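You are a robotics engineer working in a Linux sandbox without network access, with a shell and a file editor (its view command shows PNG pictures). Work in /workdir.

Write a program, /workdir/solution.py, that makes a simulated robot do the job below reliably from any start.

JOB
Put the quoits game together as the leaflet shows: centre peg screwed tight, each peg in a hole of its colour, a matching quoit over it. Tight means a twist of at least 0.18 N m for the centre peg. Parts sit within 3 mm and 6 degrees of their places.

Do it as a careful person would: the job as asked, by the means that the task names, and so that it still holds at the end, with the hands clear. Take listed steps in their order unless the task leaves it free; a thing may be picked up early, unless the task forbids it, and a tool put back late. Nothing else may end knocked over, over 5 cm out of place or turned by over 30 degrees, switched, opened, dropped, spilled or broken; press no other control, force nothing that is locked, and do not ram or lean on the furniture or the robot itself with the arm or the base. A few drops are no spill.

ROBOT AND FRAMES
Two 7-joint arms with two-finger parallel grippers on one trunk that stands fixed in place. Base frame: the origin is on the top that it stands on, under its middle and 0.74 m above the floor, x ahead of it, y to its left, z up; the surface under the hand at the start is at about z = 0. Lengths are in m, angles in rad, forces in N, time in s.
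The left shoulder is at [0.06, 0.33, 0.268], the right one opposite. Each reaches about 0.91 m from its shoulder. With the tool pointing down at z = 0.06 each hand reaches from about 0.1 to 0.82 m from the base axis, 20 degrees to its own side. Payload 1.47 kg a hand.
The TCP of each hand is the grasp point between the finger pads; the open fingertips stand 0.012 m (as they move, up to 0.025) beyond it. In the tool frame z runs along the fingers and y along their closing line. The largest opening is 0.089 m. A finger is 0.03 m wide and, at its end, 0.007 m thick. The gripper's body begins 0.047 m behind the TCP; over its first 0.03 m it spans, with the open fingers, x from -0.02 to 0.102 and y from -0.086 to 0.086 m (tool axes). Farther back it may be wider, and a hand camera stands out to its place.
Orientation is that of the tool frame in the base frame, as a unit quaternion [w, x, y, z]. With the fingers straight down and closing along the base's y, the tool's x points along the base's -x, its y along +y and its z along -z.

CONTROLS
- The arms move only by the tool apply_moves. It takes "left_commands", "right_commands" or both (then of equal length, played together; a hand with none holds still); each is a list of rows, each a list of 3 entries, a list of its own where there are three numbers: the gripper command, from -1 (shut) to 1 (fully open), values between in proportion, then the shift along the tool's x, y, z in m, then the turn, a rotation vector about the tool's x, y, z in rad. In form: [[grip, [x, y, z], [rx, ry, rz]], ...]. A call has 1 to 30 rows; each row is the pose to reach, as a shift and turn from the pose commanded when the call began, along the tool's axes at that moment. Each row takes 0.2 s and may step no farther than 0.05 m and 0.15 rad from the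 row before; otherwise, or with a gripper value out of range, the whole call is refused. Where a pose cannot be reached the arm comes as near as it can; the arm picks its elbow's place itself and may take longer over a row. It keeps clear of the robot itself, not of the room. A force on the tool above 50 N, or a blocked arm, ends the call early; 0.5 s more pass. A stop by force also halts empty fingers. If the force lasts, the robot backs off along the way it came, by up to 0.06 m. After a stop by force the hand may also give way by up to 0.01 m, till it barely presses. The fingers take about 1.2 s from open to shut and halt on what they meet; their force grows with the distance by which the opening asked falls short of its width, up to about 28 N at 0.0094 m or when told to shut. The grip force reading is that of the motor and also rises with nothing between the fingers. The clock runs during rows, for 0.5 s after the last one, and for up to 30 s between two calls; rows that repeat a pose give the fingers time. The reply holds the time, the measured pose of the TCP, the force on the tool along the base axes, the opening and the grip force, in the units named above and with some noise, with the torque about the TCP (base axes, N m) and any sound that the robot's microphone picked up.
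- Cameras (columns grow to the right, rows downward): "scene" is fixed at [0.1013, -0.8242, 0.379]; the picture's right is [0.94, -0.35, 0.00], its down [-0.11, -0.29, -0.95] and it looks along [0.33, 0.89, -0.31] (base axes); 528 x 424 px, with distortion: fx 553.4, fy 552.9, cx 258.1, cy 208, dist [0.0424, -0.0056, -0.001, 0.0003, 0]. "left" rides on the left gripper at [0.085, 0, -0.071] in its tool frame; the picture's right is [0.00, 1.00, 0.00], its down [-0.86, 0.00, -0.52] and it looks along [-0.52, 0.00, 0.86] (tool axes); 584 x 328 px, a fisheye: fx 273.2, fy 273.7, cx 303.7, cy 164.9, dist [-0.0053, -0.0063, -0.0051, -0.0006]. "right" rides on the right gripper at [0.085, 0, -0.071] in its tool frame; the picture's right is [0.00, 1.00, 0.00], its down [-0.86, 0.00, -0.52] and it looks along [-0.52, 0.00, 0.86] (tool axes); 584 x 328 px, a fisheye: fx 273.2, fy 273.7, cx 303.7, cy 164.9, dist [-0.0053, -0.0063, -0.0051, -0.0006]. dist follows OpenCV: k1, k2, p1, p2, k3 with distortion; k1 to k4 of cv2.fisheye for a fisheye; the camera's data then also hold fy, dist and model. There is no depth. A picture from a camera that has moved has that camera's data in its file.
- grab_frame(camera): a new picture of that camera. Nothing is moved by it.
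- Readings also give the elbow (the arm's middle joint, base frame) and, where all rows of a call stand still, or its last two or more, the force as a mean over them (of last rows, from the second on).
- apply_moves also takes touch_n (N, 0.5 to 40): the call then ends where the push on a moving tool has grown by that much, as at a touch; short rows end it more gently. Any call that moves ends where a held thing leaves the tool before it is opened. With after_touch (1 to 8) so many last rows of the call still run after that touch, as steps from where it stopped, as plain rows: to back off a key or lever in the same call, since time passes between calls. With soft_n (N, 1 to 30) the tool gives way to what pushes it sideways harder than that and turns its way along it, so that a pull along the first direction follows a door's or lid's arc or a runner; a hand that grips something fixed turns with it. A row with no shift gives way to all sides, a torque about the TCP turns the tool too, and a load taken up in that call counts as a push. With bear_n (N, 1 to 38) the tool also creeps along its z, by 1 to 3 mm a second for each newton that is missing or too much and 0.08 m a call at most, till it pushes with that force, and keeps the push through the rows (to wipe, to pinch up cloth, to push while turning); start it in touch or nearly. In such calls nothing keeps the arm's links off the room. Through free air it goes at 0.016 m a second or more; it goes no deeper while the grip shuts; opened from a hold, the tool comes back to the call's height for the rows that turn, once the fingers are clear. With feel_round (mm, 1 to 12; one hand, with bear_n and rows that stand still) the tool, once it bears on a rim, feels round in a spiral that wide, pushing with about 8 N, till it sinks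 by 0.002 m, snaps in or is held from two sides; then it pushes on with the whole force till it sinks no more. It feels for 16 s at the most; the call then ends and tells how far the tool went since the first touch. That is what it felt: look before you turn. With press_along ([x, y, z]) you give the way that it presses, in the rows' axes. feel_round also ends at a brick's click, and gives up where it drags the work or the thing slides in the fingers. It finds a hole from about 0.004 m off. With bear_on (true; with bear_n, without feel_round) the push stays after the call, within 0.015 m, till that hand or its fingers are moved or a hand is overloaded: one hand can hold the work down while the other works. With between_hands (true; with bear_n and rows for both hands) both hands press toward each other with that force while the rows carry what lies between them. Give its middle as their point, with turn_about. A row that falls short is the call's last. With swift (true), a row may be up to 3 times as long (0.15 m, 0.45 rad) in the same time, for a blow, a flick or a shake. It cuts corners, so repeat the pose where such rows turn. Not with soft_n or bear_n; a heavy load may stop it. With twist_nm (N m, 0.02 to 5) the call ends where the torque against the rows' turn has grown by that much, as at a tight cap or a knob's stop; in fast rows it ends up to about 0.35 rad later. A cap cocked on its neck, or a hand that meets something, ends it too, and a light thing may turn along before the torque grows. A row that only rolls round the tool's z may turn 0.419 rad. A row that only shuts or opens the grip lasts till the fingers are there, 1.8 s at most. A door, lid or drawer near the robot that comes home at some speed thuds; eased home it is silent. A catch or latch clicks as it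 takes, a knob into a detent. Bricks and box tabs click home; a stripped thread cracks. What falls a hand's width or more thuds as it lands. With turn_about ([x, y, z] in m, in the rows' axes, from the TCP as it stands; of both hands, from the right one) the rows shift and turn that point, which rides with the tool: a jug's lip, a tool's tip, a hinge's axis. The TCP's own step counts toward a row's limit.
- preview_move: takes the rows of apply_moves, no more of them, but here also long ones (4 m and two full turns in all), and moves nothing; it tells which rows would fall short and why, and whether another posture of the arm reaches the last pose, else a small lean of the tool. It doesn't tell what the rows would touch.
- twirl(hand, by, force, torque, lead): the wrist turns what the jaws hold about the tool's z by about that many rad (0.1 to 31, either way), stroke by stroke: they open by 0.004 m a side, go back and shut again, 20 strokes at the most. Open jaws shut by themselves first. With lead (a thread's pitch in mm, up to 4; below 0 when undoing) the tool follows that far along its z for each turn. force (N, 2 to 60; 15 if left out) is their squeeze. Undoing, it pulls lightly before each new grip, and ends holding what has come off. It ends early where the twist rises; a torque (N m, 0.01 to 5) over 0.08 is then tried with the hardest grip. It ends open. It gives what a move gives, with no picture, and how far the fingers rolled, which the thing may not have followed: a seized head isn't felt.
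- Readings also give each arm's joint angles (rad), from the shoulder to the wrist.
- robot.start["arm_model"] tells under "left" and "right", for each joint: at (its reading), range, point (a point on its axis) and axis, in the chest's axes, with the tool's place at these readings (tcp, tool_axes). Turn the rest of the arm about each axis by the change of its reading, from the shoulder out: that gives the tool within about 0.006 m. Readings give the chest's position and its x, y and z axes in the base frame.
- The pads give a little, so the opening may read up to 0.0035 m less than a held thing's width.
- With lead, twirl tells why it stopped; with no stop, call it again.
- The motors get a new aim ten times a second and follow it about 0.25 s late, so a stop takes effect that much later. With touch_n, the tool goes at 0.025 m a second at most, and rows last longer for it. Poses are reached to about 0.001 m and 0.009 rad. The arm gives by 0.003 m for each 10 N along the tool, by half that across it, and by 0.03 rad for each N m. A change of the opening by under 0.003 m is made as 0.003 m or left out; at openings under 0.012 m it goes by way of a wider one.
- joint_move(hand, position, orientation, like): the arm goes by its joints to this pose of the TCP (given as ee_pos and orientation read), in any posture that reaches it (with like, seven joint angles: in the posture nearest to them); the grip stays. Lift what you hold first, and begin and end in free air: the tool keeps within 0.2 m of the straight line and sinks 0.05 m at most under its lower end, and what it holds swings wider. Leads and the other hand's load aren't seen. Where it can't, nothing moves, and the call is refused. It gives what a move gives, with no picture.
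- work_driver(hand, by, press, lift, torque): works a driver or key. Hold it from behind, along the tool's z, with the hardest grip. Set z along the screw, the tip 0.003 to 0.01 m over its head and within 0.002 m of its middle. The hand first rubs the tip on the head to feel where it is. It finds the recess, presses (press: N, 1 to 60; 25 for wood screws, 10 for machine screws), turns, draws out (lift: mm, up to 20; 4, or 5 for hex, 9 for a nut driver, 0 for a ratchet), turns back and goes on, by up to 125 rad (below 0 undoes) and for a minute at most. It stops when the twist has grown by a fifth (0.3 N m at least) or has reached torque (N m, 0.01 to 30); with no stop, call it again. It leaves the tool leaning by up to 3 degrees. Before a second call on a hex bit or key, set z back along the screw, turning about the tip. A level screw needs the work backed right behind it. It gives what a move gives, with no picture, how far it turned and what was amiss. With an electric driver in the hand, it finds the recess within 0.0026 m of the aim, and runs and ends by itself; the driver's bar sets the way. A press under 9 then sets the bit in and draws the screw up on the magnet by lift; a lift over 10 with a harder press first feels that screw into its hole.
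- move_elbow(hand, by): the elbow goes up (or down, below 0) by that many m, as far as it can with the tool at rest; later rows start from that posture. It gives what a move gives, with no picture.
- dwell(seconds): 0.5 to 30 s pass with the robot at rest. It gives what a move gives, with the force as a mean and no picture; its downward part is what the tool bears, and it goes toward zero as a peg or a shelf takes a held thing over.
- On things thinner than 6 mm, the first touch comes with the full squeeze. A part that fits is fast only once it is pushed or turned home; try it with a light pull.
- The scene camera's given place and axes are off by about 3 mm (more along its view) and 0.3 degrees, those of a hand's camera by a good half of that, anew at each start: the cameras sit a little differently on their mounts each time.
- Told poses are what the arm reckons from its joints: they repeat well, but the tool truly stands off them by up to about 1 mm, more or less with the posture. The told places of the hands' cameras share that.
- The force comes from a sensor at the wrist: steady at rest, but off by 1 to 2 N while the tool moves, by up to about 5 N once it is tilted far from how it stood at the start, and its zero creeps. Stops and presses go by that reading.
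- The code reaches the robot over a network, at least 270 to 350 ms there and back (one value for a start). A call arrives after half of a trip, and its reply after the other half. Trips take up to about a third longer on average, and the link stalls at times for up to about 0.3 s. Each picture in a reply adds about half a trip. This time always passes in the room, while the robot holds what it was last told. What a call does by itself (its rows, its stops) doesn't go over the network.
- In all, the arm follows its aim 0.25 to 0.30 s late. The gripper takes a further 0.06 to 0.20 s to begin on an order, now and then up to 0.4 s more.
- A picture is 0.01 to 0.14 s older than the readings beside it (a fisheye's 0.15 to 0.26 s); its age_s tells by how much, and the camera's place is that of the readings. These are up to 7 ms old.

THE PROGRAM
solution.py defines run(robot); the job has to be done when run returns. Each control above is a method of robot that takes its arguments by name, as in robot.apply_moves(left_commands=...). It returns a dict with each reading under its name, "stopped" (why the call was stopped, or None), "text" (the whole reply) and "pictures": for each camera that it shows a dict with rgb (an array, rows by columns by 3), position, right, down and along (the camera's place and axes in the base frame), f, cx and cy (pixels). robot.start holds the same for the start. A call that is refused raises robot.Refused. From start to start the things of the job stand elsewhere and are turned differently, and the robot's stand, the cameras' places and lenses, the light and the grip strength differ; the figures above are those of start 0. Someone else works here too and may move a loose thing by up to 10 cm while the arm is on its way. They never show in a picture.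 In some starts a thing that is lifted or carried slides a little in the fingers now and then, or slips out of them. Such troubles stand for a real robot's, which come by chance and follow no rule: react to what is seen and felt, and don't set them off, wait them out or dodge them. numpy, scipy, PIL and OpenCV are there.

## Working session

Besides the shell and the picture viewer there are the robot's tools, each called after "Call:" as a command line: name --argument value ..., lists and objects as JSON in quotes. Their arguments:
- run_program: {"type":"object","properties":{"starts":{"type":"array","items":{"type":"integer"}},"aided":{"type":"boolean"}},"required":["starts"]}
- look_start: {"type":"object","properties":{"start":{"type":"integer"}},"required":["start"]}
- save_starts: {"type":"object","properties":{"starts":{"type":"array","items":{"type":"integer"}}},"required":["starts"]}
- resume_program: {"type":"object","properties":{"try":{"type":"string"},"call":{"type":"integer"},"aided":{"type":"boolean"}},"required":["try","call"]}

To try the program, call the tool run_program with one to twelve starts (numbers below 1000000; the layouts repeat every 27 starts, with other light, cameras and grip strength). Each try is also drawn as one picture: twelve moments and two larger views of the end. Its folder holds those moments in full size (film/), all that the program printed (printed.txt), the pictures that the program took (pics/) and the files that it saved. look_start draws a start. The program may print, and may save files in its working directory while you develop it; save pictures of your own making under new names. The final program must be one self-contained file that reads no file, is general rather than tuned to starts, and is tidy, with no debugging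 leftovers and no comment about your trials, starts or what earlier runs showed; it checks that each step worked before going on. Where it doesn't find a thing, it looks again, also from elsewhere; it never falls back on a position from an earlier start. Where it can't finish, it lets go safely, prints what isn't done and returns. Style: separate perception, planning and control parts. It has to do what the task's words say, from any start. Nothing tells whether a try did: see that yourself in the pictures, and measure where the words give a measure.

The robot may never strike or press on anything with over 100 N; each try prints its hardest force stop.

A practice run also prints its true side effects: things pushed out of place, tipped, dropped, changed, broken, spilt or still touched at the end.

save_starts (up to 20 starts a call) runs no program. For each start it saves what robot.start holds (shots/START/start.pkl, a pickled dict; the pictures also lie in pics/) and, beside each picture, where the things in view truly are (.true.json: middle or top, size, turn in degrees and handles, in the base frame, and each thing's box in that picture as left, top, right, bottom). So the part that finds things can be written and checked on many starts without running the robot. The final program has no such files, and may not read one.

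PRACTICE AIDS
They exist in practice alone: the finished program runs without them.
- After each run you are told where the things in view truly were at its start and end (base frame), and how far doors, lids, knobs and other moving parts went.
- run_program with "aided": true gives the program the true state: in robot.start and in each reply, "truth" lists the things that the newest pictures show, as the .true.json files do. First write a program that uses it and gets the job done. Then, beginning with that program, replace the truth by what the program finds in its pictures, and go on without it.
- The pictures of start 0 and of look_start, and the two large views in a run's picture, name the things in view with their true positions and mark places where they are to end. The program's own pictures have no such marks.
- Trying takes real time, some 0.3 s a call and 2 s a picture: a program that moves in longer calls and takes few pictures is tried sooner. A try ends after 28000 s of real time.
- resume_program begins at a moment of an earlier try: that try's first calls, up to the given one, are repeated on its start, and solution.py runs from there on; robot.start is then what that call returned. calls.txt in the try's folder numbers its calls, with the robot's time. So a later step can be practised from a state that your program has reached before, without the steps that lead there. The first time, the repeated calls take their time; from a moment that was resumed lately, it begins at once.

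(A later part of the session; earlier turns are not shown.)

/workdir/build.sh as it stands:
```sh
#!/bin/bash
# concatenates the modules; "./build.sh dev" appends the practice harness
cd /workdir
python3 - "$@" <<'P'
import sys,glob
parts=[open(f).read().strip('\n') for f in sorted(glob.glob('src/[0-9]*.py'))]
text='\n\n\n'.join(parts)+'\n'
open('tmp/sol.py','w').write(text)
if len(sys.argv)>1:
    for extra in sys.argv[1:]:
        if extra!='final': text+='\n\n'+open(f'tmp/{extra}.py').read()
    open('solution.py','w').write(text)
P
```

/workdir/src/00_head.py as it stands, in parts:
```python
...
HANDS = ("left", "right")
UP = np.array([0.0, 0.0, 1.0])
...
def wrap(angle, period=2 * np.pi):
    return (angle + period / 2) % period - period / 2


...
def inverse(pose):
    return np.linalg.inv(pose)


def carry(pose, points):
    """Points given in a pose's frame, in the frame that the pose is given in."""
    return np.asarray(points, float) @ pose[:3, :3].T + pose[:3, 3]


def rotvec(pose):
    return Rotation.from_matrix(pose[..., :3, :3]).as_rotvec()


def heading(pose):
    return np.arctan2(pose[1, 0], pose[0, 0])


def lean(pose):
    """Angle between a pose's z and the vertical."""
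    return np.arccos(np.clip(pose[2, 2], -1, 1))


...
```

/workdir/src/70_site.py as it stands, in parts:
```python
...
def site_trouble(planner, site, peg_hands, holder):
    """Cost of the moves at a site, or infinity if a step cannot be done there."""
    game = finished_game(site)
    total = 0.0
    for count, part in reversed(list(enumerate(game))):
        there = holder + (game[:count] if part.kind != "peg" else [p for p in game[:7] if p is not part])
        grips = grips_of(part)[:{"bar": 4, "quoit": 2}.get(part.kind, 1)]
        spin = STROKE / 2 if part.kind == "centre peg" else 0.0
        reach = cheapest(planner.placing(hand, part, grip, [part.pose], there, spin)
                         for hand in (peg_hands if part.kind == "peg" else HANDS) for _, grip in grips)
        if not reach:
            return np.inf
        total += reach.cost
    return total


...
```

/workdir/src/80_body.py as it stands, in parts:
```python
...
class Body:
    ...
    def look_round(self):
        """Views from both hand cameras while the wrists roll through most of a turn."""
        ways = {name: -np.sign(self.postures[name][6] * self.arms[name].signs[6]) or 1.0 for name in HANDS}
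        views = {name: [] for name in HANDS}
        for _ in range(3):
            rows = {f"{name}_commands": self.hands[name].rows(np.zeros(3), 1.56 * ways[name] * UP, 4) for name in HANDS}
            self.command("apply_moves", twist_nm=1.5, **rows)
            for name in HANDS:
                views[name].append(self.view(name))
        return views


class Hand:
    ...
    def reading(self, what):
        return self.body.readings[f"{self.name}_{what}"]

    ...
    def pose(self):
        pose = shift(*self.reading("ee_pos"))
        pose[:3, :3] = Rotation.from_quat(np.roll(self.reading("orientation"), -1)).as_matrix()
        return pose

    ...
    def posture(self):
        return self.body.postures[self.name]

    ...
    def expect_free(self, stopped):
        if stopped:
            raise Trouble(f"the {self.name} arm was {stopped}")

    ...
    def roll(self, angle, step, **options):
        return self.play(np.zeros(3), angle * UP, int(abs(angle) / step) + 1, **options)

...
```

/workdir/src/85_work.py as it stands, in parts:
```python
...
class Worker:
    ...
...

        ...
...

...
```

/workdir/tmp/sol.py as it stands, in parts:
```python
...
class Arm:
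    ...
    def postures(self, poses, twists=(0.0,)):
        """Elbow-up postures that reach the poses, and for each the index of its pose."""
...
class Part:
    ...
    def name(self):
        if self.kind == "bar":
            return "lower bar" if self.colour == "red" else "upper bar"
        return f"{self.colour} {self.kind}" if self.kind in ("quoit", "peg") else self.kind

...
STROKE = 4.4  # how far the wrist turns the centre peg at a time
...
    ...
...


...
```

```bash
            raise Trouble(f"the {part.name} slipped out of the fingers")

    def measure_grip(self, view):
        part, tool = self.scene.held, self.hand.pose
        support, found = find_in_hand(view, part.at(tool @ self.grip), tool)
        if support > 0.4:
            self.grip = inverse(tool) @ found.pose
        part.pose = tool @ self.grip
        return support > 0.4

    # -- Taking and letting go

    def take(self, part, reach):
        """Picks a part up. Returns False, with an empty hand, if it has been moved since the plan was made."""
        self.body.hands[reach.hand].set_gap(opening_for(part))
        self.travel(reach)
        hand = self.hand
        if part not in self.scene.track(self.look()):
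            self.scene.lose(part)
            raise Trouble(f"the {part.name} is not where it was seen")
        contact = nearest_same(part, part.pose, reach.contact @ reach.grip) @ inverse(reach.grip)
        if not self.planner.still_fits(reach, contact, part, hand_balls(opening_for(part))):
            return False
        hand.move(shift(z=reach.lift) @ contact)
        if hand.feel_toward(contact) and hand.pose[2, 3] > contact[2, 3] + 0.003:
            raise Trouble(f"the fingers met something on their way down to the {part.name}")
        hand.set_gap(0.0)
        if not holds(part, hand.gap):
            hand.set_gap(opening_for(part))
            raise Trouble(f"the fingers did not close on the {part.name}")
        self.scene.held, self.grip = part, centred(reach.grip, inverse(hand.pose) @ part.pose)
        hand.rise(reach.lift)
        self.check_hold()
        return True

    def let_go(self):
        part, hand = self.scene.held, self.hand
        part.pose, self.scene.held = resting_pose(part.at(hand.pose @ self.grip)), None
        hand.set_gap(RELEASE[part.kind])
        hand.rise(LIFT)

    def aim(self, pose, height=0.0):
        """The tool's pose that brings the held part `height` above a pose like this one."""
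        return shift(z=height) @ nearest_same(self.scene.held, pose, self.hand.pose @ self.grip) @ inverse(self.grip)

    def height(self):
        return (self.hand.pose @ self.grip)[2, 3]

    def bring(self, seats):
        """Carries the held part to above the handiest of the seats, and returns that seat."""
        part = self.scene.held
        for _ in range(3):
            reach = self.planner.placing(self.hand.name, part, self.grip, [seat.pose for seat in seats])
            if not reach:
                break
            self.travel(reach)
            seat = min(seats, key=lambda seat: apart(seat.pose, reach.contact @ self.grip))
            view = self.look()
            if not self.measure_grip(view) and seat.bar:
                raise Trouble(f"the {part.name} is not seen in the fingers")
            if seat.bar not in self.scene.track(view) + [None] and not self.scene.measure_seat(view, seat):
                raise Trouble(f"the {seat.bar.name} is not where it was seen")
            if self.planner.still_fits(reach, self.aim(seat.pose), part, hand_balls(RELEASE[part.kind])):
                self.hand.move(self.aim(seat.pose, LIFT))
                return seat
        raise Trouble(f"the {part.name} cannot be brought to its place")

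    def lower_to(self, pose, height):
        if self.hand.feel_toward(self.aim(pose, height), 4.0):
            self.check_hold()
            raise Trouble(f"the {self.scene.held.name} met something on its way down")

    def set_down(self, seat):
        """Lowers the held part until it rests, and lets go."""
        part = self.scene.held
        self.lower_to(seat.pose, 0.012)
        if seat.bar:
            view = self.look()
            self.measure_grip(view)
            self.scene.measure_seat(view, seat)
        self.hand.move(self.aim(seat.pose, 0.006))
        touched = self.hand.feel_toward(self.aim(seat.pose, -0.012), 2.5, 0.0015)
        self.check_hold()
        if not touched:
            raise Trouble(f"the {part.name} found nothing to rest on")
        self.let_go()

    # -- Fitting

    def insert(self, seat):
        """Feels for the hole with light touches, lowers the held part into its seat and lets go."""
        hand, part = self.hand, self.scene.held
        rim, home = RIM[part.kind] - seat.pose[2, 3], HOME[part.kind] - seat.pose[2, 3]
        self.lower_to(seat.pose, rim + 0.012)
        search = HoleSearch()
        for attempt in range(24):
            if attempt % 4 == 0:
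                view = self.look()
                self.measure_grip(view)
                self.scene.measure_seat(view, seat)
            target = shift(*search.best()) @ seat.pose
            for _ in range(2):
                hand.feel_toward(self.aim(target, rim + 0.003), 4.0, 0.003)
                if apart(hand.pose @ self.grip, target) < 0.0004:
                    break
            hand.feel_toward(self.aim(target, home - 0.004), 2.5, 0.001)
            self.check_hold()
            height = self.height() - seat.pose[2, 3]
            if height < home + 0.003:
                return self.let_go()
            search.missed((hand.pose @ self.grip - seat.pose)[:2, 3])
            if abs(height - rim) < 0.005:
                self.grip = inverse(hand.pose) @ shift(z=rim - height) @ hand.pose @ self.grip
            hand.rise(max(rim - height, 0) + 0.006)
        raise Trouble(f"the {part.name} does not go into its place")

    def confirm(self, seat, view):
        """Whether the picture shows the seat's part in its place; one that lies beside it counts as loose again."""
        support, found = self.scene.find_seated(view, seat)
        if support > 0.45 and not self.scene.is_in_place(seat, found):
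            seat.part.pose, seat.part = resting_pose(found), None
            raise Trouble(f"the {found.name} does not sit right")
        return support > 0.45

    def screw_tight(self):
        """Turns the centre peg home stroke by stroke. Pressing down keeps the cross from turning along."""
        peg, seat = self.scene.centre, self.scene.seats[2]
        reach = self.planner.turning(peg)
        if not reach:
            raise Trouble("no hand has room to turn the centre peg")
        self.body.hands[reach.hand].set_gap(OPENING[peg.kind])
        self.travel(reach)
        hand = self.hand
        if not {self.scene.lower, self.scene.upper} & set(self.scene.track(self.look())):
            raise Trouble("the cross is not where it was seen")

        def middle():
            return shift(*(seat.pose - reach.contact @ reach.grip)[:3, 3]) @ reach.contact

        def take_hold(roll):
            hand.expect_free(hand.roll((roll + wound - hand.posture[6] * sign), 0.4))
            self.scene.measure_seat(self.look(), seat)
            hand.feel_toward(middle() @ turn(z=roll))
            hand.set_gap(0.0)
            if not holds(peg, hand.gap):
                hand.set_gap(OPENING[peg.kind])
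                raise Trouble("the fingers did not close on the centre peg")

        def open_up():
            hand.order_gap(RELEASE[peg.kind])
            hand.play(-0.005 * UP, np.zeros(3), 1)
            hand.set_gap(RELEASE[peg.kind])

        hand.move(shift(z=LIFT) @ middle())
        if hand.feel_toward(middle()):
            raise Trouble("the fingers met something on their way down to the centre peg")
        sign = self.body.arms[hand.name].signs[6]
        wound, twist = hand.posture[6] * sign, 0.0
        for _ in range(10):
            take_hold(-STROKE / 2)
            stiff = hand.roll(STROKE, 0.25, bear_n=9, twist_nm=0.12)
            open_up()
            if stiff:
                take_hold(0.0)
                twist = self.tighten()
                open_up()
                if twist >= TWIST_ENOUGH:
                    break
        hand.rise(LIFT)
        if twist < TWIST_ENOUGH:
            raise Trouble(f"the centre peg took a twist of only {twist:.2f} N m")

    def tighten(self):
        """Turns on in small steps; returns the highest twist that the peg took."""
        zero, twists = self.hand.reading("moment")[2], []
        while len(twists) < 14 and max(twists, default=0) < TWIST_WANTED:
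            self.hand.roll(0.04, 0.025, bear_n=8)
            twists.append(self.hand.reading("moment")[2] - zero)
        return max(twists)
E
cat > src/90_job.py <<'E'
# ---- The job ----------------------------------------------------------------

def survey(body):
    """Finds the room and the parts from where the hands stand, and the hand cameras' true places."""
    first = {camera: [body.view(camera, picture)] for camera, picture in body.robot.start["pictures"].items()}
    for tries_left in (1, 0):
        for name, views in body.look_round().items():
            first[name] += views
        views = [view for own in first.values() for view in own]
        try:
            scene = Scene(find_room(ColourMap(views, (0.25, 0), 0.95, 0.004)))
            break
        except Trouble:
            if not tries_left:
                raise
            for hand in body.hands.values():
                hand.feel_toward(shift(z=0.08) @ hand.pose)
    scene.take_stock(views)
    flat = [part for part in scene.parts if part.kind in ("bar", "quoit")]
    for name in HANDS:
        body.mounts[name] = calibrate(first[name], flat, body.mounts[name])
    return scene, views


class Job:
    """Decides, from what is known of the parts, which step comes next."""

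    def __init__(self, robot):
        self.body = Body(robot)
        self.scene, views = survey(self.body)
        self.worker = Worker(self.body, self.scene)
        self.planner = self.worker.planner
        self.first_views, self.site, self.tight, self.inspected = views, None, False, False

    def undone(self):
        seats = [f"{seat.name} in its place" for seat in self.scene.seats if not seat.part]
        return seats + ["centre peg tight"] * (not self.tight) + ["last check"] * (not self.inspected)

    def step(self):
        scene = self.scene
        if scene.held:
            return self.put_back()
        if set(scene.missing) - {scene.holder}:
            views, self.first_views = self.first_views, ()
            return self.worker.seek(views)
        self.first_views = ()
        if self.site is None:
            self.site = choose_site(self.planner)
        if scene.upper in scene.built:
            self.site = scene.lower.pose
        else:
            laid = apart(scene.lower.pose, self.site) < 0.015 and abs(wrap(heading(scene.lower.pose) - heading(self.site), np.pi)) < 0.1
            scene.seats[0].part = scene.lower if laid else None
            for part in scene.loose:
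                if in_the_way(self.site, part):
                    return self.move_aside(part)
        if scene.centre in scene.built and not self.tight:
            self.worker.screw_tight()
            self.tight = True
            return None
        for stage in (scene.seats[:1], scene.seats[1:2], scene.seats[2:3], scene.seats[3:7], scene.seats[7:]):
            empty = [seat for seat in stage if not seat.part]
            if empty:
                return self.fill([Seat("lower bar", self.site)] if empty[0] is scene.seats[0] else empty)
        return self.inspect()

    def fill(self, seats):
        """Brings a loose part into one of these seats, or a step nearer to it."""
        worker, plans = self.worker, []
        options = {part: [seat for seat in seats if seat.name == part.name] for part in self.scene.loose}
        options = {part: fitting for part, fitting in options.items() if fitting}
        for part, fitting in options.items():
            reach = not part.lying and self.planner.transfer(part, [seat.pose for seat in fitting])
            plans += [(reach, part)] if reach else []
        if not plans:
            part = next(iter(options))
            return self.make_possible(part, [seat.pose for seat in options[part]])
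        reach, part = min(plans, key=lambda plan: plan[0].cost)
        if not worker.take(part, reach):
            return None
        seat = worker.bring(options[part])
        if seat.bar and part.kind != "quoit":
            worker.insert(seat)
        else:
            worker.set_down(seat)
        view = worker.look()
        if seat.bar:
            seat.part = part
            self.scene.track(view)
            worker.confirm(seat, view)
        else:
            self.scene.track(view)
        return None

    def make_possible(self, part, goals):
        """Stands a peg up, passes a part to the other hand, or moves a neighbour that takes the hand's room."""
        if self.shift_part(part, goals):
            return
        stuck = not any(self.planner.picking(hand, part, grip) for hand in HANDS for _, grip in grips_of(part))
        point = part.middle if stuck else goals[0][:3, 3]
        neighbours = [other for other in self.scene.loose if other is not part and (other.kind != "peg" or other.lying)]
        neighbours.sort(key=lambda other: np.linalg.norm(other.placed_balls()[:, :3] - point, axis=1).min())
        if not any(self.shift_part(other, []) for other in neighbours[:3]):
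            raise Trouble(f"no hand can bring the {part.name} to its place")

    def move_aside(self, part):
        goals = [placed.pose for placed in finished_game(self.site) if placed.name == part.name]
        if not self.shift_part(part, goals):
            self.make_possible(part, [])

    def shift_part(self, part, goals):
        """Moves a part to a free spot from which it can go on to one of the goals; False if there is none."""
        plan = stopover(self.planner, part, self.site, goals)
        if plan and self.worker.take(part, plan[0]):
            self.worker.set_down(self.worker.bring([Seat(part.name, plan[1])]))
            self.scene.track(self.worker.look())
        return bool(plan)

    def put_back(self):
        """Sets the held part down on a free spot."""
        worker, part = self.worker, self.scene.held
        part.pose = worker.hand.pose @ worker.grip
        site = part.pose if self.site is None else self.site
        for upright in (True, False) if part.is_rod else (False,):
            for spot in free_spots(self.planner, part, site, [worker.hand.name], upright):
                if self.planner.placing(worker.hand.name, part, worker.grip, [spot]):
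                    return worker.set_down(worker.bring([Seat(part.name, spot)]))
        raise Trouble(f"there is no free spot for the {part.name}")

    def inspect(self):
        """Looks at the finished game from several sides, until each part has been seen in its place."""
        scene, eyes, unseen = self.scene, [], list(self.scene.seats)
        while unseen and len(eyes) < 4:
            view = self.worker.look_at(unseen[0].pose[:3, 3], 0.27, eyes)
            if not view:
                break
            eyes.append(view.eye)
            scene.track(view)
            unseen = [seat for seat in unseen if not (in_plain_view(view, seat.part) and self.worker.confirm(seat, view))]
        for seat in unseen:
            if seat in scene.seats[3:]:
                scene.lose(seat.part)
                seat.part = None
        if unseen:
            raise Trouble("not seen in place: " + ", ".join(seat.name for seat in unseen))
        self.inspected = True

    def work(self):
        troubles = 0
        for _ in range(90):
            if not self.undone() or troubles > 16:
                return
            try:
                self.step()
            except Trouble as trouble:
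                print(f"Trouble: {trouble}")
                troubles += 1
                self.recover()

    def recover(self):
        self.planner.avoid_last_attempt()
        for action in (self.worker.check_hold, self.worker.lift_clear):
            try:
                action()
            except Trouble as trouble:
                print(f"Trouble: {trouble}")

    def withdraw(self):
        """Lets go of anything still held, and takes the hands away from the game."""
        worker = self.worker
        try:
            if self.scene.held:
                self.put_back()
        except Trouble:
            if self.scene.held:
                worker.hand.feel_toward(shift(z=-worker.hand.pose[2, 3]) @ worker.hand.pose, 3.0)
                worker.let_go()
        worker.lift_clear()
        worker.rest(worker.hand, self.body.postures[other_hand(worker.hand.name)][None])


def run(robot):
    try:
        job = Job(robot)
    except Trouble as trouble:
        print(f"Nothing is done: {trouble}")
        return
    job.work()
    try:
        job.withdraw()
    except Trouble as trouble:
        print(f"Trouble: {trouble}")
    print("Not done: " + "; ".join(job.undone()) if job.undone() else "The quoits game is put together.")
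E
python3 - <<'E'
def sub(p,a,b,n=1):
    s=open(p).read(); assert s.count(a)>=1,(p,a); open(p,'w').write(s.replace(a,b) if n==0 else s.replace(a,b,n))
P='/workdir/src/60_plan.py'
sub('/workdir/src/00_head.py','''    """A step could not be done, or did not work."""
''','''    """A step could not be done, or did not work."""


class NoWay(Trouble):
    """An arm has no free way to where it should go."""
''')
sub(P,'''def low_grip(''','''def on_a_peg(part):
    return part.kind == "quoit" and part.pose[2, 3] > 0.01


def opening_for(part):
    return RELEASE[part.kind] if on_a_peg(part) else OPENING[part.kind]


def holds(part, gap):
    """Whether shut fingers at this opening have the part between them; the pads give a little."""
    return -0.0045 < gap - WIDTH[part.kind] < (0.0065 if part.kind == "quoit" else 0.003)


def centred(planned, reached):
    """The grip once the shutting fingers have centred and squared the part."""
    error = reached @ inverse(planned)
    return shift(error[0, 3], 0, error[2, 3]) @ turn(y=rotvec(error)[1]) @ planned


def resting_pose(part):
    """The pose into which a part settles when it is let go of."""
    x, y, z = part.pose[:3, 3]
    if part.lying:
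        return lying_pose(part, *part.middle[:2], np.arctan2(part.pose[1, 2], part.pose[0, 2]))
    levels = {"bar": [0.0], "peg": [0.0, BAR[2] - TENON_LENGTH]}.get(part.kind, [0.0, BAR[2]])
    return flat_pose(x, y, heading(part.pose), min(levels, key=lambda level: abs(level - z)))


def low_grip(''')
sub(P,'''def gap_between(''','''class HoleSearch:
    """The odds on where a hole is, round its measured place, after the touches that missed it."""

    def __init__(self):
        steps = np.linspace(-0.003, 0.003, 31)
        self.offsets = lattice(steps, steps, [0])[:, :2].reshape(31, 31, 2)
        self.odds = (1 + np.sum(self.offsets ** 2, axis=-1) / 0.0009 ** 2) ** -2

    def missed(self, offset):
        self.odds *= 0.15 + 0.85 * ramp(np.linalg.norm(self.offsets - offset, axis=-1), 0.0003, 0.0007)

    def best(self):
        return self.offsets.reshape(-1, 2)[np.argmax(ndimage.gaussian_filter(self.odds, 2.0))]


def gap_between(''')
sub(P,'''        self.parks = {}
''','''        self.attempt, self.failures = None, []  # the contact pose tried last, and those that went wrong
        self.parks = {}
''')
sub(P,'''    def others(self, part):''','''    def avoid_last_attempt(self):
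        if self.attempt is not None:
            self.failures.append(self.attempt)
        self.attempt = None

    def others(self, part):''')
sub(P,'''        postures, index = arm.postures(contacts,''','''        for failure in self.failures:
            costs = costs + 1.5 * (np.max(np.abs(contacts - failure) * [1, 1, 1, 10], axis=(1, 2)) < 0.4)
        postures, index = arm.postures(contacts,''')
sub(P,'''        on_a_peg = part.kind == "quoit" and part.pose[2, 3] > 0.01
        reach = self.reach(hand, poses @ inverse(grip), costs, (OPENING[part.kind], WIDTH[part.kind]),''','''        reach = self.reach(hand, poses @ inverse(grip), costs, (opening_for(part), WIDTH[part.kind]),''')
sub(P,'(LIFT,) if on_a_peg else','(LIFT,) if on_a_peg(part) else')
a=open(P).read(); i=a.index('    def placing('); j=a.index('    def picking_cost')
a=a[:i]+'''    def placing(self, hand, part, grip, goals, parts=None, spin=0.0):
        poses, costs = map(np.concatenate, zip(*(same_poses(part, goal) for goal in goals)))
        reach = self.reach(hand, poses @ inverse(grip), costs, (RELEASE[part.kind],),
                           self.others(part) if parts is None else parts, moved_balls(grip, part.balls()), spin=spin)
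        return reach and replace(reach, grip=grip)

    def turning(self, peg, parts=None):
        """The way to hold the centre peg from above with room for a whole stroke."""
        return cheapest(self.placing(hand, peg, grips_of(peg)[0][1], [peg.pose], parts, STROKE / 2) for hand in HANDS)

    def transfer(self, part, goals, hands=HANDS, parts=None):
        """The best way to take a part with which the same hand can bring it to one of the goals."""
        best = None
        for cost, grip in grips_of(part):
            for hand in hands:
                if best and best.cost < cost + (2.0 if part.kind == "quoit" else 0.5):
                    return best
                pick = self.picking(hand, part, grip, parts)
                place = pick and self.placing(hand, part, grip, goals, parts)
                if place:
                    best = cheapest([best, replace(pick, cost=cost + pick.cost + place.cost)])
        return best

    def still_fits(self, reach, contact, part, tool_balls):
        """Whether a reach also serves for a contact pose that a closer look has corrected."""
        change = inverse(reach.contact) @ contact
        if np.linalg.norm(change[:3, 3]) > 0.025 or np.linalg.norm(rotvec(change)) > 0.2:
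            return False
        way = np.array([shift(z=height) @ contact for height in np.linspace(0, reach.lift, 6)])
        return self.space(reach.hand, self.others(part)).hand_room(way, tool_balls).min() > 0

'''+a[j:]
a=a.replace('''        path = find_path(space, self.postures[hand], goal, tool_balls)
        if path is None:
            raise Trouble(''','''        path = space.room(goal, tool_balls)[0] > -0.003 and find_path(space, self.postures[hand], goal, tool_balls)
        if not path:
            raise NoWay(''')
a=a.replace("def viewing(self, target, height, hands=HANDS, parts=None, avoid=()):","def viewing(self, target, height, avoid=()):").replace("        parts = self.parts if parts is None else parts\n        poses, costs = [], []","        poses, costs = [], []").replace("        reaches = []\n        for hand in hands:","        reaches = []\n        for hand in HANDS:").replace("(FULL_GAP,), parts, lifts=(0.0,))","(FULL_GAP,), self.parts, lifts=(0.0,))")
open(P,'w').write(a)
S='/workdir/src/70_site.py'
sub(S,'''def in_the_way(site, part, margin=0.02):
    return plan_gap(site[None], footprint(), part.placed_balls())[0] < margin
''','''def in_the_way(site, part):
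    """Whether a loose part has to go before the bars can be laid. The upper bar only has to let the lower one in."""
    if part.name == "lower bar" or part.kind == "peg" and not part.lying:
        return False
    needed = part.balls() if part.kind == "bar" else footprint()
    return plan_gap(site[None], needed, part.placed_balls())[0] < 0.012
''')
a=open(S).read()
a+='''

def stopover(planner, part, site, goals):
    """The way to take a part and a spot to bring it to, from which it can go on to one of the goals, if any."""
    others = planner.others(part)
    points = np.array([goal[:3, 3] for goal in goals] or [part.middle])
    costs = {(taker, bringer): planner.picking_cost(taker, part) + strain(planner, bringer, points).min() + (taker != bringer)
             for taker in HANDS for bringer in HANDS}
    for taker, bringer in sorted((pair for pair in costs if costs[pair] < 25), key=costs.get):
        for spot in free_spots(planner, part, site, {taker, bringer}, part.is_rod):
            reach = planner.transfer(part, [spot], [taker])
            if reach and (not goals or planner.transfer(part.at(spot), goals, [bringer], others)):
                return reach, spot
    return None
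'''
a=a.replace("    costs += 0.5 * np.linalg.norm(middles - site[:3, 3], axis=1)\n","    costs += 0.5 * np.linalg.norm(middles - site[:3, 3], axis=1) + 30 * (np.linalg.norm((middles - part.middle)[:, :2], axis=1) < 0.04)\n")
open(S,'w').write(a)
E
cd /workdir; ./build.sh; python3 -c "import sys; sys.path.insert(0,'tmp'); import sol"; python3 -m pyflakes tmp/sol.py 2>&1 | head
python3 - <<'E'
import sys,pickle; sys.path.insert(0,'/workdir/tmp')
from sol import *
st=pickle.load(open('/workdir/shots/0/start.pkl','rb'))
for h in HANDS: a=Arm(st,h); print(a.signs,a.limits.tolist(),a.axes[6],a.rest_tool[:3,2])
print(st.keys())
E
```

```text
python3.13: No module named pyflakes
[-1.  1. -1.  1. -1.  1. -1.] [[-3.05433, 3.05433], [-2.02458, 2.05949], [-3.05433, 3.05433], [-0.05236, 3.15905], [-3.05433, 3.05433], [-1.65806, 3.10669], [-3.05433, 3.05433]] [ 5.53276230e-05  7.09738936e-05 -9.99999996e-01] [-5.68276046e-05 -7.13339351e-05  9.99999996e-01]
[1. 1. 1. 1. 1. 1. 1.] [[-3.05433, 3.05433], [-2.02458, 2.05949], [-3.05433, 3.05433], [-0.05236, 3.15905], [-3.05433, 3.05433], [-1.65806, 3.10669], [-3.05433, 3.05433]] [ 1.84630402e-05 -1.06081221e-05  1.00000000e+00] [ 1.84730402e-05 -1.06081265e-05  1.00000000e+00]
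dict_keys(['stopped', 'text', 'time_s', 'left_ee_pos', 'left_orientation', 'left_wrist_force', 'left_moment', 'left_finger_gap', 'left_grip_force', 'left_joint angles', 'left_elbow', 'right_ee_pos', 'right_orientation', 'right_wrist_force', 'right_moment', 'right_finger_gap', 'right_grip_force', 'right_joint angles', 'right_elbow', 'chest position', 'chest axes', 'pictures', 'arm_model'])
```

```bash
cd /workdir && python3 - <<'E'
def sub(p,a,b,n=1):
    s=open(p).read(); assert s.count(a)>=1,(p,a); open(p,'w').write(s.replace(a,b) if n==0 else s.replace(a,b,n))
W='src/85_work.py'
sub(W,'''            hand.expect_free(hand.roll((roll + wound - hand.posture[6] * sign), 0.4))''','''            hand.expect_free(hand.roll(roll - rotvec(inverse(middle()) @ hand.pose)[2], 0.4))''')
sub(W,'''        sign = self.body.arms[hand.name].signs[6]
        wound, twist = hand.posture[6] * sign, 0.0
''','''        twist = 0.0
''')
sub('src/80_body.py','''        ways = {name: -np.sign(self.postures[name][6] * self.arms[name].signs[6]) or 1.0 for name in HANDS}
''','''        wrists = {name: self.postures[name][6] * self.arms[name].signs[6] for name in HANDS}
        steps = {name: -np.copysign(min(1.56, (abs(wrist) + 2.85) / 3), wrist) for name, wrist in wrists.items()}
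''')
sub('src/80_body.py','1.56 * ways[name] * UP','steps[name] * UP')
sub('src/70_site.py','''        spin = STROKE / 2 if part.kind == "centre peg" else 0.0
''','''        spin = STROKE / 2 if part.kind == "centre peg" else 0.0
''')
E
cat > tmp/dev.py <<'E'
# ---- practice harness
import pickle, time, traceback
DEV = dict(truth=[], n=2, log=[], t0=time.time(), job=None, calls=0)
np.set_printoptions(suppress=True, linewidth=200, legacy='1.25')
def mm(v): return np.round(np.asarray(v) * 1000, 1).tolist()
def say(*a): print('[%4.0f %4.0f p%d c%d]' % (DEV.get('time', 0), time.time() - DEV['t0'], DEV['n'], DEV['calls']), *a, flush=True)
class Proxy:
    def __init__(s, r): s.r, s.start, s.Refused = r, r.start, r.Refused
    def __getattr__(s, name):
        def call(**k):
            rep = getattr(s.r, name)(**k); DEV['calls'] += 1
            if name == 'grab_frame': DEV['truth'] = rep.get('truth', []); DEV['n'] += 1; DEV['pic'] = (k['camera'], rep['pictures'][k['camera']])
            else:
                DEV['time'] = rep['time_s']
                if rep['stopped'] and 'as much as was asked' not in rep['stopped']: say('   STOP', name, rep['stopped'][:150])
                if name == 'joint_move':
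                    d = np.array(rep[k['hand'] + '_joint angles']) - k['like']
                    if np.abs(d).max() > 0.3: say('   JM off', d.round(2), np.round(k['like'], 2))
                snd = {a: b for a, b in rep.items() if 'sound' in a or 'hear' in a}
                if snd: say('   SOUND', snd)
            return rep
        return call
def terr(part):
    T = [t for t in DEV['truth'] if t['name'].endswith(part.name if part.kind != 'holder' else 'holder')]
    if not T: return '?'
    t = min(T, key=lambda t: np.linalg.norm(part.middle - t['centre']))
    mid = part.middle if part.is_rod else carry(part.pose, [0, 0, {'quoit': .007, 'holder': .011}.get(part.kind, .016 if part.colour == 'red' else .01)])
    s = str(mm(mid - t['centre'])).replace(' ', '')
    if part.kind in ('bar', 'holder'): s += 'y%.1f' % wrap(np.degrees(heading(part.pose)) - t['yaw'], 180)
    if t['tilt'] or lean(part.pose) > .01: s += 't%d/%.1f' % (t['tilt'], np.degrees(lean(part.pose)))
    return s
def short(p): return ''.join(w[0] for w in p.name.split())
def hook(cls, name, before=None, after=None):
    f = getattr(cls, name)
    def g(self, *a, **k):
        if before: before(self, *a, **k)
        r = f(self, *a, **k)
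        if after: after(self, r, *a, **k)
        return r
    setattr(cls, name, g)
def logview(body, view, camera, picture=None):
    j = DEV['job']; sc = getattr(j, 'scene', None); w = getattr(j, 'worker', None)
    pic = picture or DEV['pic'][1]
    DEV['log'].append(dict(n=DEV['n'], camera=camera, png=cv2.imencode('.png', np.asarray(pic['rgb']))[1], pic={k: v for k, v in pic.items() if k != 'rgb'},
        st={k: v for k, v in body.readings.items() if k.startswith(('left', 'right')) and 'joints' not in k}, mount=body.mounts[camera], truth=DEV['truth'],
        parts=[(p.kind, p.colour, p.pose.copy(), p is sc.held, p in sc.built) for p in sc.parts] if sc else [], grip=w and w.grip,
        room=sc and (sc.room.table, sc.room.half_size, sc.room.leaflet)))
hook(Body, 'view', after=logview)
hook(Job, '__init__', before=lambda s, r: DEV.update(job=s), after=lambda s, r, _: say('survey: missing', [p.name for p in s.scene.missing], 'mounts', {h: (mm(s.body.mounts[h][:3, 3]), mm(rotvec(s.body.mounts[h]))) for h in HANDS}, '\n     ', ' '.join(short(p) + str(np.round(p.middle[:2], 3)) + 'L' * int(p.lying) for p in s.scene.parts)))
hook(Scene, 'track', after=lambda s, r, v: say('  track', ' '.join(short(p) + terr(p) for p in r)))
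hook(Scene, 'measure_seat', after=lambda s, r, v, seat: say('  seat', r, terr(seat.bar), mm(seat.pose[:2, 3])))
hook(Scene, 'find_seated', after=lambda s, r, v, seat: say('  seated', seat.name, '%.2f' % r[0], 'off', mm((r[1].pose - seat.pose)[:2, 3]), 'lean %.1f' % np.degrees(lean(r[1].pose)), terr(r[1])))
hook(Scene, 'take_stock', after=lambda s, r, v: say('  stock', len(v), 'missing', [p.name for p in s.missing]))
hook(Worker, 'take', before=lambda s, p, r: say('TAKE', p.name, r.hand, 'cost %.1f' % r.cost, 'at', p.middle.round(3), 'tilt %.0f' % np.degrees(np.pi - lean(r.contact)), 'q', r.posture.round(1)), after=lambda s, res, p, r: say('  took', res, s.hand.gap, s.hand.reading('grip_force')))
hook(Worker, 'bring', before=lambda s, seats: say(' BRING', [x.pose[:2, 3].round(3).tolist() for x in seats]), after=lambda s, r, seats: say('  q', s.hand.posture.round(1)))
hook(Worker, 'look_at', before=lambda s, p, *a: say(' LOOK AT', p.round(2)))
hook(Worker, 'let_go', before=lambda s: say('  let go at', mm((s.hand.pose @ s.grip)[:3, 3]), 'F', s.hand.reading('wrist_force')))
hook(Worker, 'screw_tight', before=lambda s: say('SCREW'))
hook(Worker, 'tighten', after=lambda s, r: say('  twist %.2f' % r))
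hook(Hand, 'roll', after=lambda s, r, a, st, **k: k and say('   roll %.2f' % a, 'stop' * bool(r), mm(s.pose[:3, 3]), 'F', s.reading('wrist_force'), 'M', s.reading('moment'), s.gap))
hook(HoleSearch, 'missed', before=lambda s, o: say('   miss aim', mm(s.best()), 'at', mm(o), 'h %.1f' % (1000 * DEV['job'].worker.height())))
hook(Job, 'inspect', before=lambda s: say('INSPECT'))
hook(Job, 'put_back', before=lambda s: say('PUT BACK'))
hook(Job, 'shift_part', before=lambda s, p, g: say('SHIFT', p.name))
_fih = find_in_hand
def find_in_hand(view, part, tool):
    r = _fih(view, part, tool); d = inverse(tool) @ r[1].pose @ inverse(part.pose) @ tool
    say('  in hand %.2f' % r[0], 'd', mm(d[:3, 3]), 'rot', np.degrees(rotvec(d)).round(1).tolist(), 'origin moved', mm((inverse(tool) @ r[1].pose - inverse(tool) @ part.pose)[:3, 3]), terr(r[1])); return r
_cs = choose_site
def choose_site(p):
    r = _cs(p); say('site', r[:2, 3].round(3), np.degrees(heading(r)).round()); return r
_run = run
def run(robot):
    try: _run(Proxy(robot))
    except Exception: traceback.print_exc(); print(traceback.format_exc())
    finally:
        say('END'); pickle.dump(DEV['log'], open('log.pkl', 'wb'))
E
./build.sh dev
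```

```text
(no output)
```

Call:
run_program --starts '[21]' --aided true

```text
start 21: the program ran to its end; ended at 3142 s after 1759 calls; force stops 0; side effects: none; picture: runs/012_start21/film.png
truly, at the start (base frame, m): lower bar middle [0.3, 0.02, 0.016], turned -92.0 degrees; upper bar middle [0.189, 0.266, 0.01], turned 97.0 degrees; blue peg middle [0.372, 0.402, 0.055], turned -100.0 degrees; blue quoit middle [0.413, -0.134, 0.007], turned 6.0 degrees; red peg middle [0.363, 0.353, 0.055], turned -100.0 degrees; red quoit middle [0.345, -0.402, 0.007], turned -68.0 degrees; red peg middle [0.354, 0.304, 0.055], turned -100.0 degrees; red quoit middle [0.431, 0.051, 0.007], turned -90.0 degrees; blue peg middle [0.345, 0.255, 0.055], turned -100.0 degrees; blue quoit middle [0.193, -0.192, 0.007], turned -138.0 degrees; centre peg middle [0.456, 0.217, 0.014], turned -116.0 degrees; leaflet middle [0.624, 0.081, 0.133], turned -90.0 degrees; peg holder middle [0.358, 0.328, 0.011], turned -100.0 degrees
truly, at the end (base frame, m): lower bar middle [0.308, 0.009, 0.016], turned -92.0 degrees; upper bar middle [0.308, 0.009, 0.01], turned -1.0 degrees; blue peg middle [0.201, 0.01, 0.053], turned 168.0 degrees; red quoit middle [0.345, -0.402, 0.007], turned -68.0 degrees; red peg middle [0.306, -0.1, 0.053], turned 62.0 degrees; red quoit middle [0.507, -0.297, 0.007], turned -122.0 degrees; blue quoit middle [0.193, -0.192, 0.007], turned -138.0 degrees
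36 3779 p161 c1705]    miss aim [-0.2, 0.6] at [-0.7, -0.1] h 9.0
[3044 3789 p161 c1709]    miss aim [-0.2, 0.6] at [-0.6, 1.4] h 9.0
[3046 3792 p162 c1711]   in hand 0.65 d [-0.1, 0.1, 2.3] rot [-0.0, -0.9, -0.0] origin moved [-1.5, 0.2, 2.2] [-1.8,-6.0,-13.2]t2/1.2
[3046 3792 p162 c1711]   seat False [8.9,-7.4,0.0]y-2.2 [324.0, 109.8]
[3054 3800 p162 c1714]   let go at [324.8, 109.6, 6.8] F [-0.2, -0.6, 0.2]
[3058 3808 p163 c1717]   track ub[-1.0,-1.7,0.0]y0.4 bq[-1.0,-1.6,0.0]
[3058 3808 p163 c1717]   seated red peg 0.44 off [0.8, 0.5] lean 0.4 [-2.1,-7.4,-15.0]t1/0.4
[3058 3808 p163 c1717] TAKE red peg left cost 1.0 at [0.346 0.31  0.048] tilt 0 q [ 0.1 -0.6 -0.   2.7 -0.   1.   0.6]
[3063 3816 p164 c1720]   track rp[-4.9,-4.0,-7.0] h[5.1,-5.2,-0.0]y-0.3
[3074 3825 p164 c1724]   took True 0.018 27.6
[3074 3825 p164 c1724]  BRING [[0.312, -0.107]]
[3078 3830 p165 c1726]   in hand 0.86 d [3.3, 0.6, -2.2] rot [0.3, -1.0, -0.0] origin moved [2.0, 0.2, -2.3] [2.3,1.0,-4.6]t0/1.0
[3078 3830 p165 c1726]   track lb[9.3,-5.4,0.0]y-2.5 ub[-0.6,0.4,-0.0]y0.1 rq[-0.1,-0.7,0.0] rq[-1.3,1.8,0.0] bq[0.3,0.4,0.0]
[3080 3832 p165 c1727]   q [ 1.   0.2  0.1  2.   0.   1.  -1.9]
[3085 3838 p166 c1729]   in hand 0.68 d [1.7, 0.4, -2.7] rot [0.4, -0.5, 0.0] origin moved [1.1, -0.1, -2.7] [0.8,1.4,-2.0]t1/0.6
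[3085 3838 p166 c1729]   seat True [0.7,0.8,0.0]y-0.7 [306.4, -98.6]
[3092 3845 p166 c1732]    miss aim [0.0, 0.0] at [0.3, -0.3] h 17.7
[3098 3853 p166 c1736]    miss aim [-0.2, 0.2] at [-0.3, 0.3] h 20.1
[3105 3861 p166 c1740]    miss aim [-0.4, -0.4] at [1.4, -0.1] h 18.4
[3111 3869 p166 c1744]    miss aim [-0.4, -0.4] at [0.8, 0.0] h 19.9
[3112 3872 p167 c1746]   in hand 0.65 d [1.2, -0.3, 0.7] rot [-0.5, 0.9, -0.0] origin moved [2.2, 0.3, 0.6] [-0.0,0.7,1.6]t1/0.9
[3112 3872 p167 c1746]   seat True [0.9,0.6,0.0]y0.4 [305.8, -98.7]
[3120 3882 p167 c1749]   let go at [306.2, -99.1, 6.5] F [-0.4, -0.6, 0.5]
[3124 3887 p168 c1752]   track lb[8.9,-5.6,0.0]y-1.6 ub[0.1,0.4,-0.0]y-0.1 rq[-0.6,-1.1,0.0] rq[-1.9,1.4,0.0] bq[0.7,-0.2,0.0]
[3124 3887 p168 c1752]   seated red peg 0.31 off [-0.4, 0.9] lean 4.4 [1.9,-0.8,-0.1]t0/4.4
[3124 3890 p168 c1752] TAKE red quoit left cost 2.8 at [ 0.343 -0.401  0.01 ] tilt 50 q [ 0.9  0.8  0.3  1.4  0.9  0.6 -1.7]
[3132 3896 p169 c1755]   track 
Trouble: the red quoit is not where it was seen
Not done: red quoit in its place; red quoit in its place; blue quoit in its place; blue quoit in its place; last check
[3141 3904 p169 c1759] END
```

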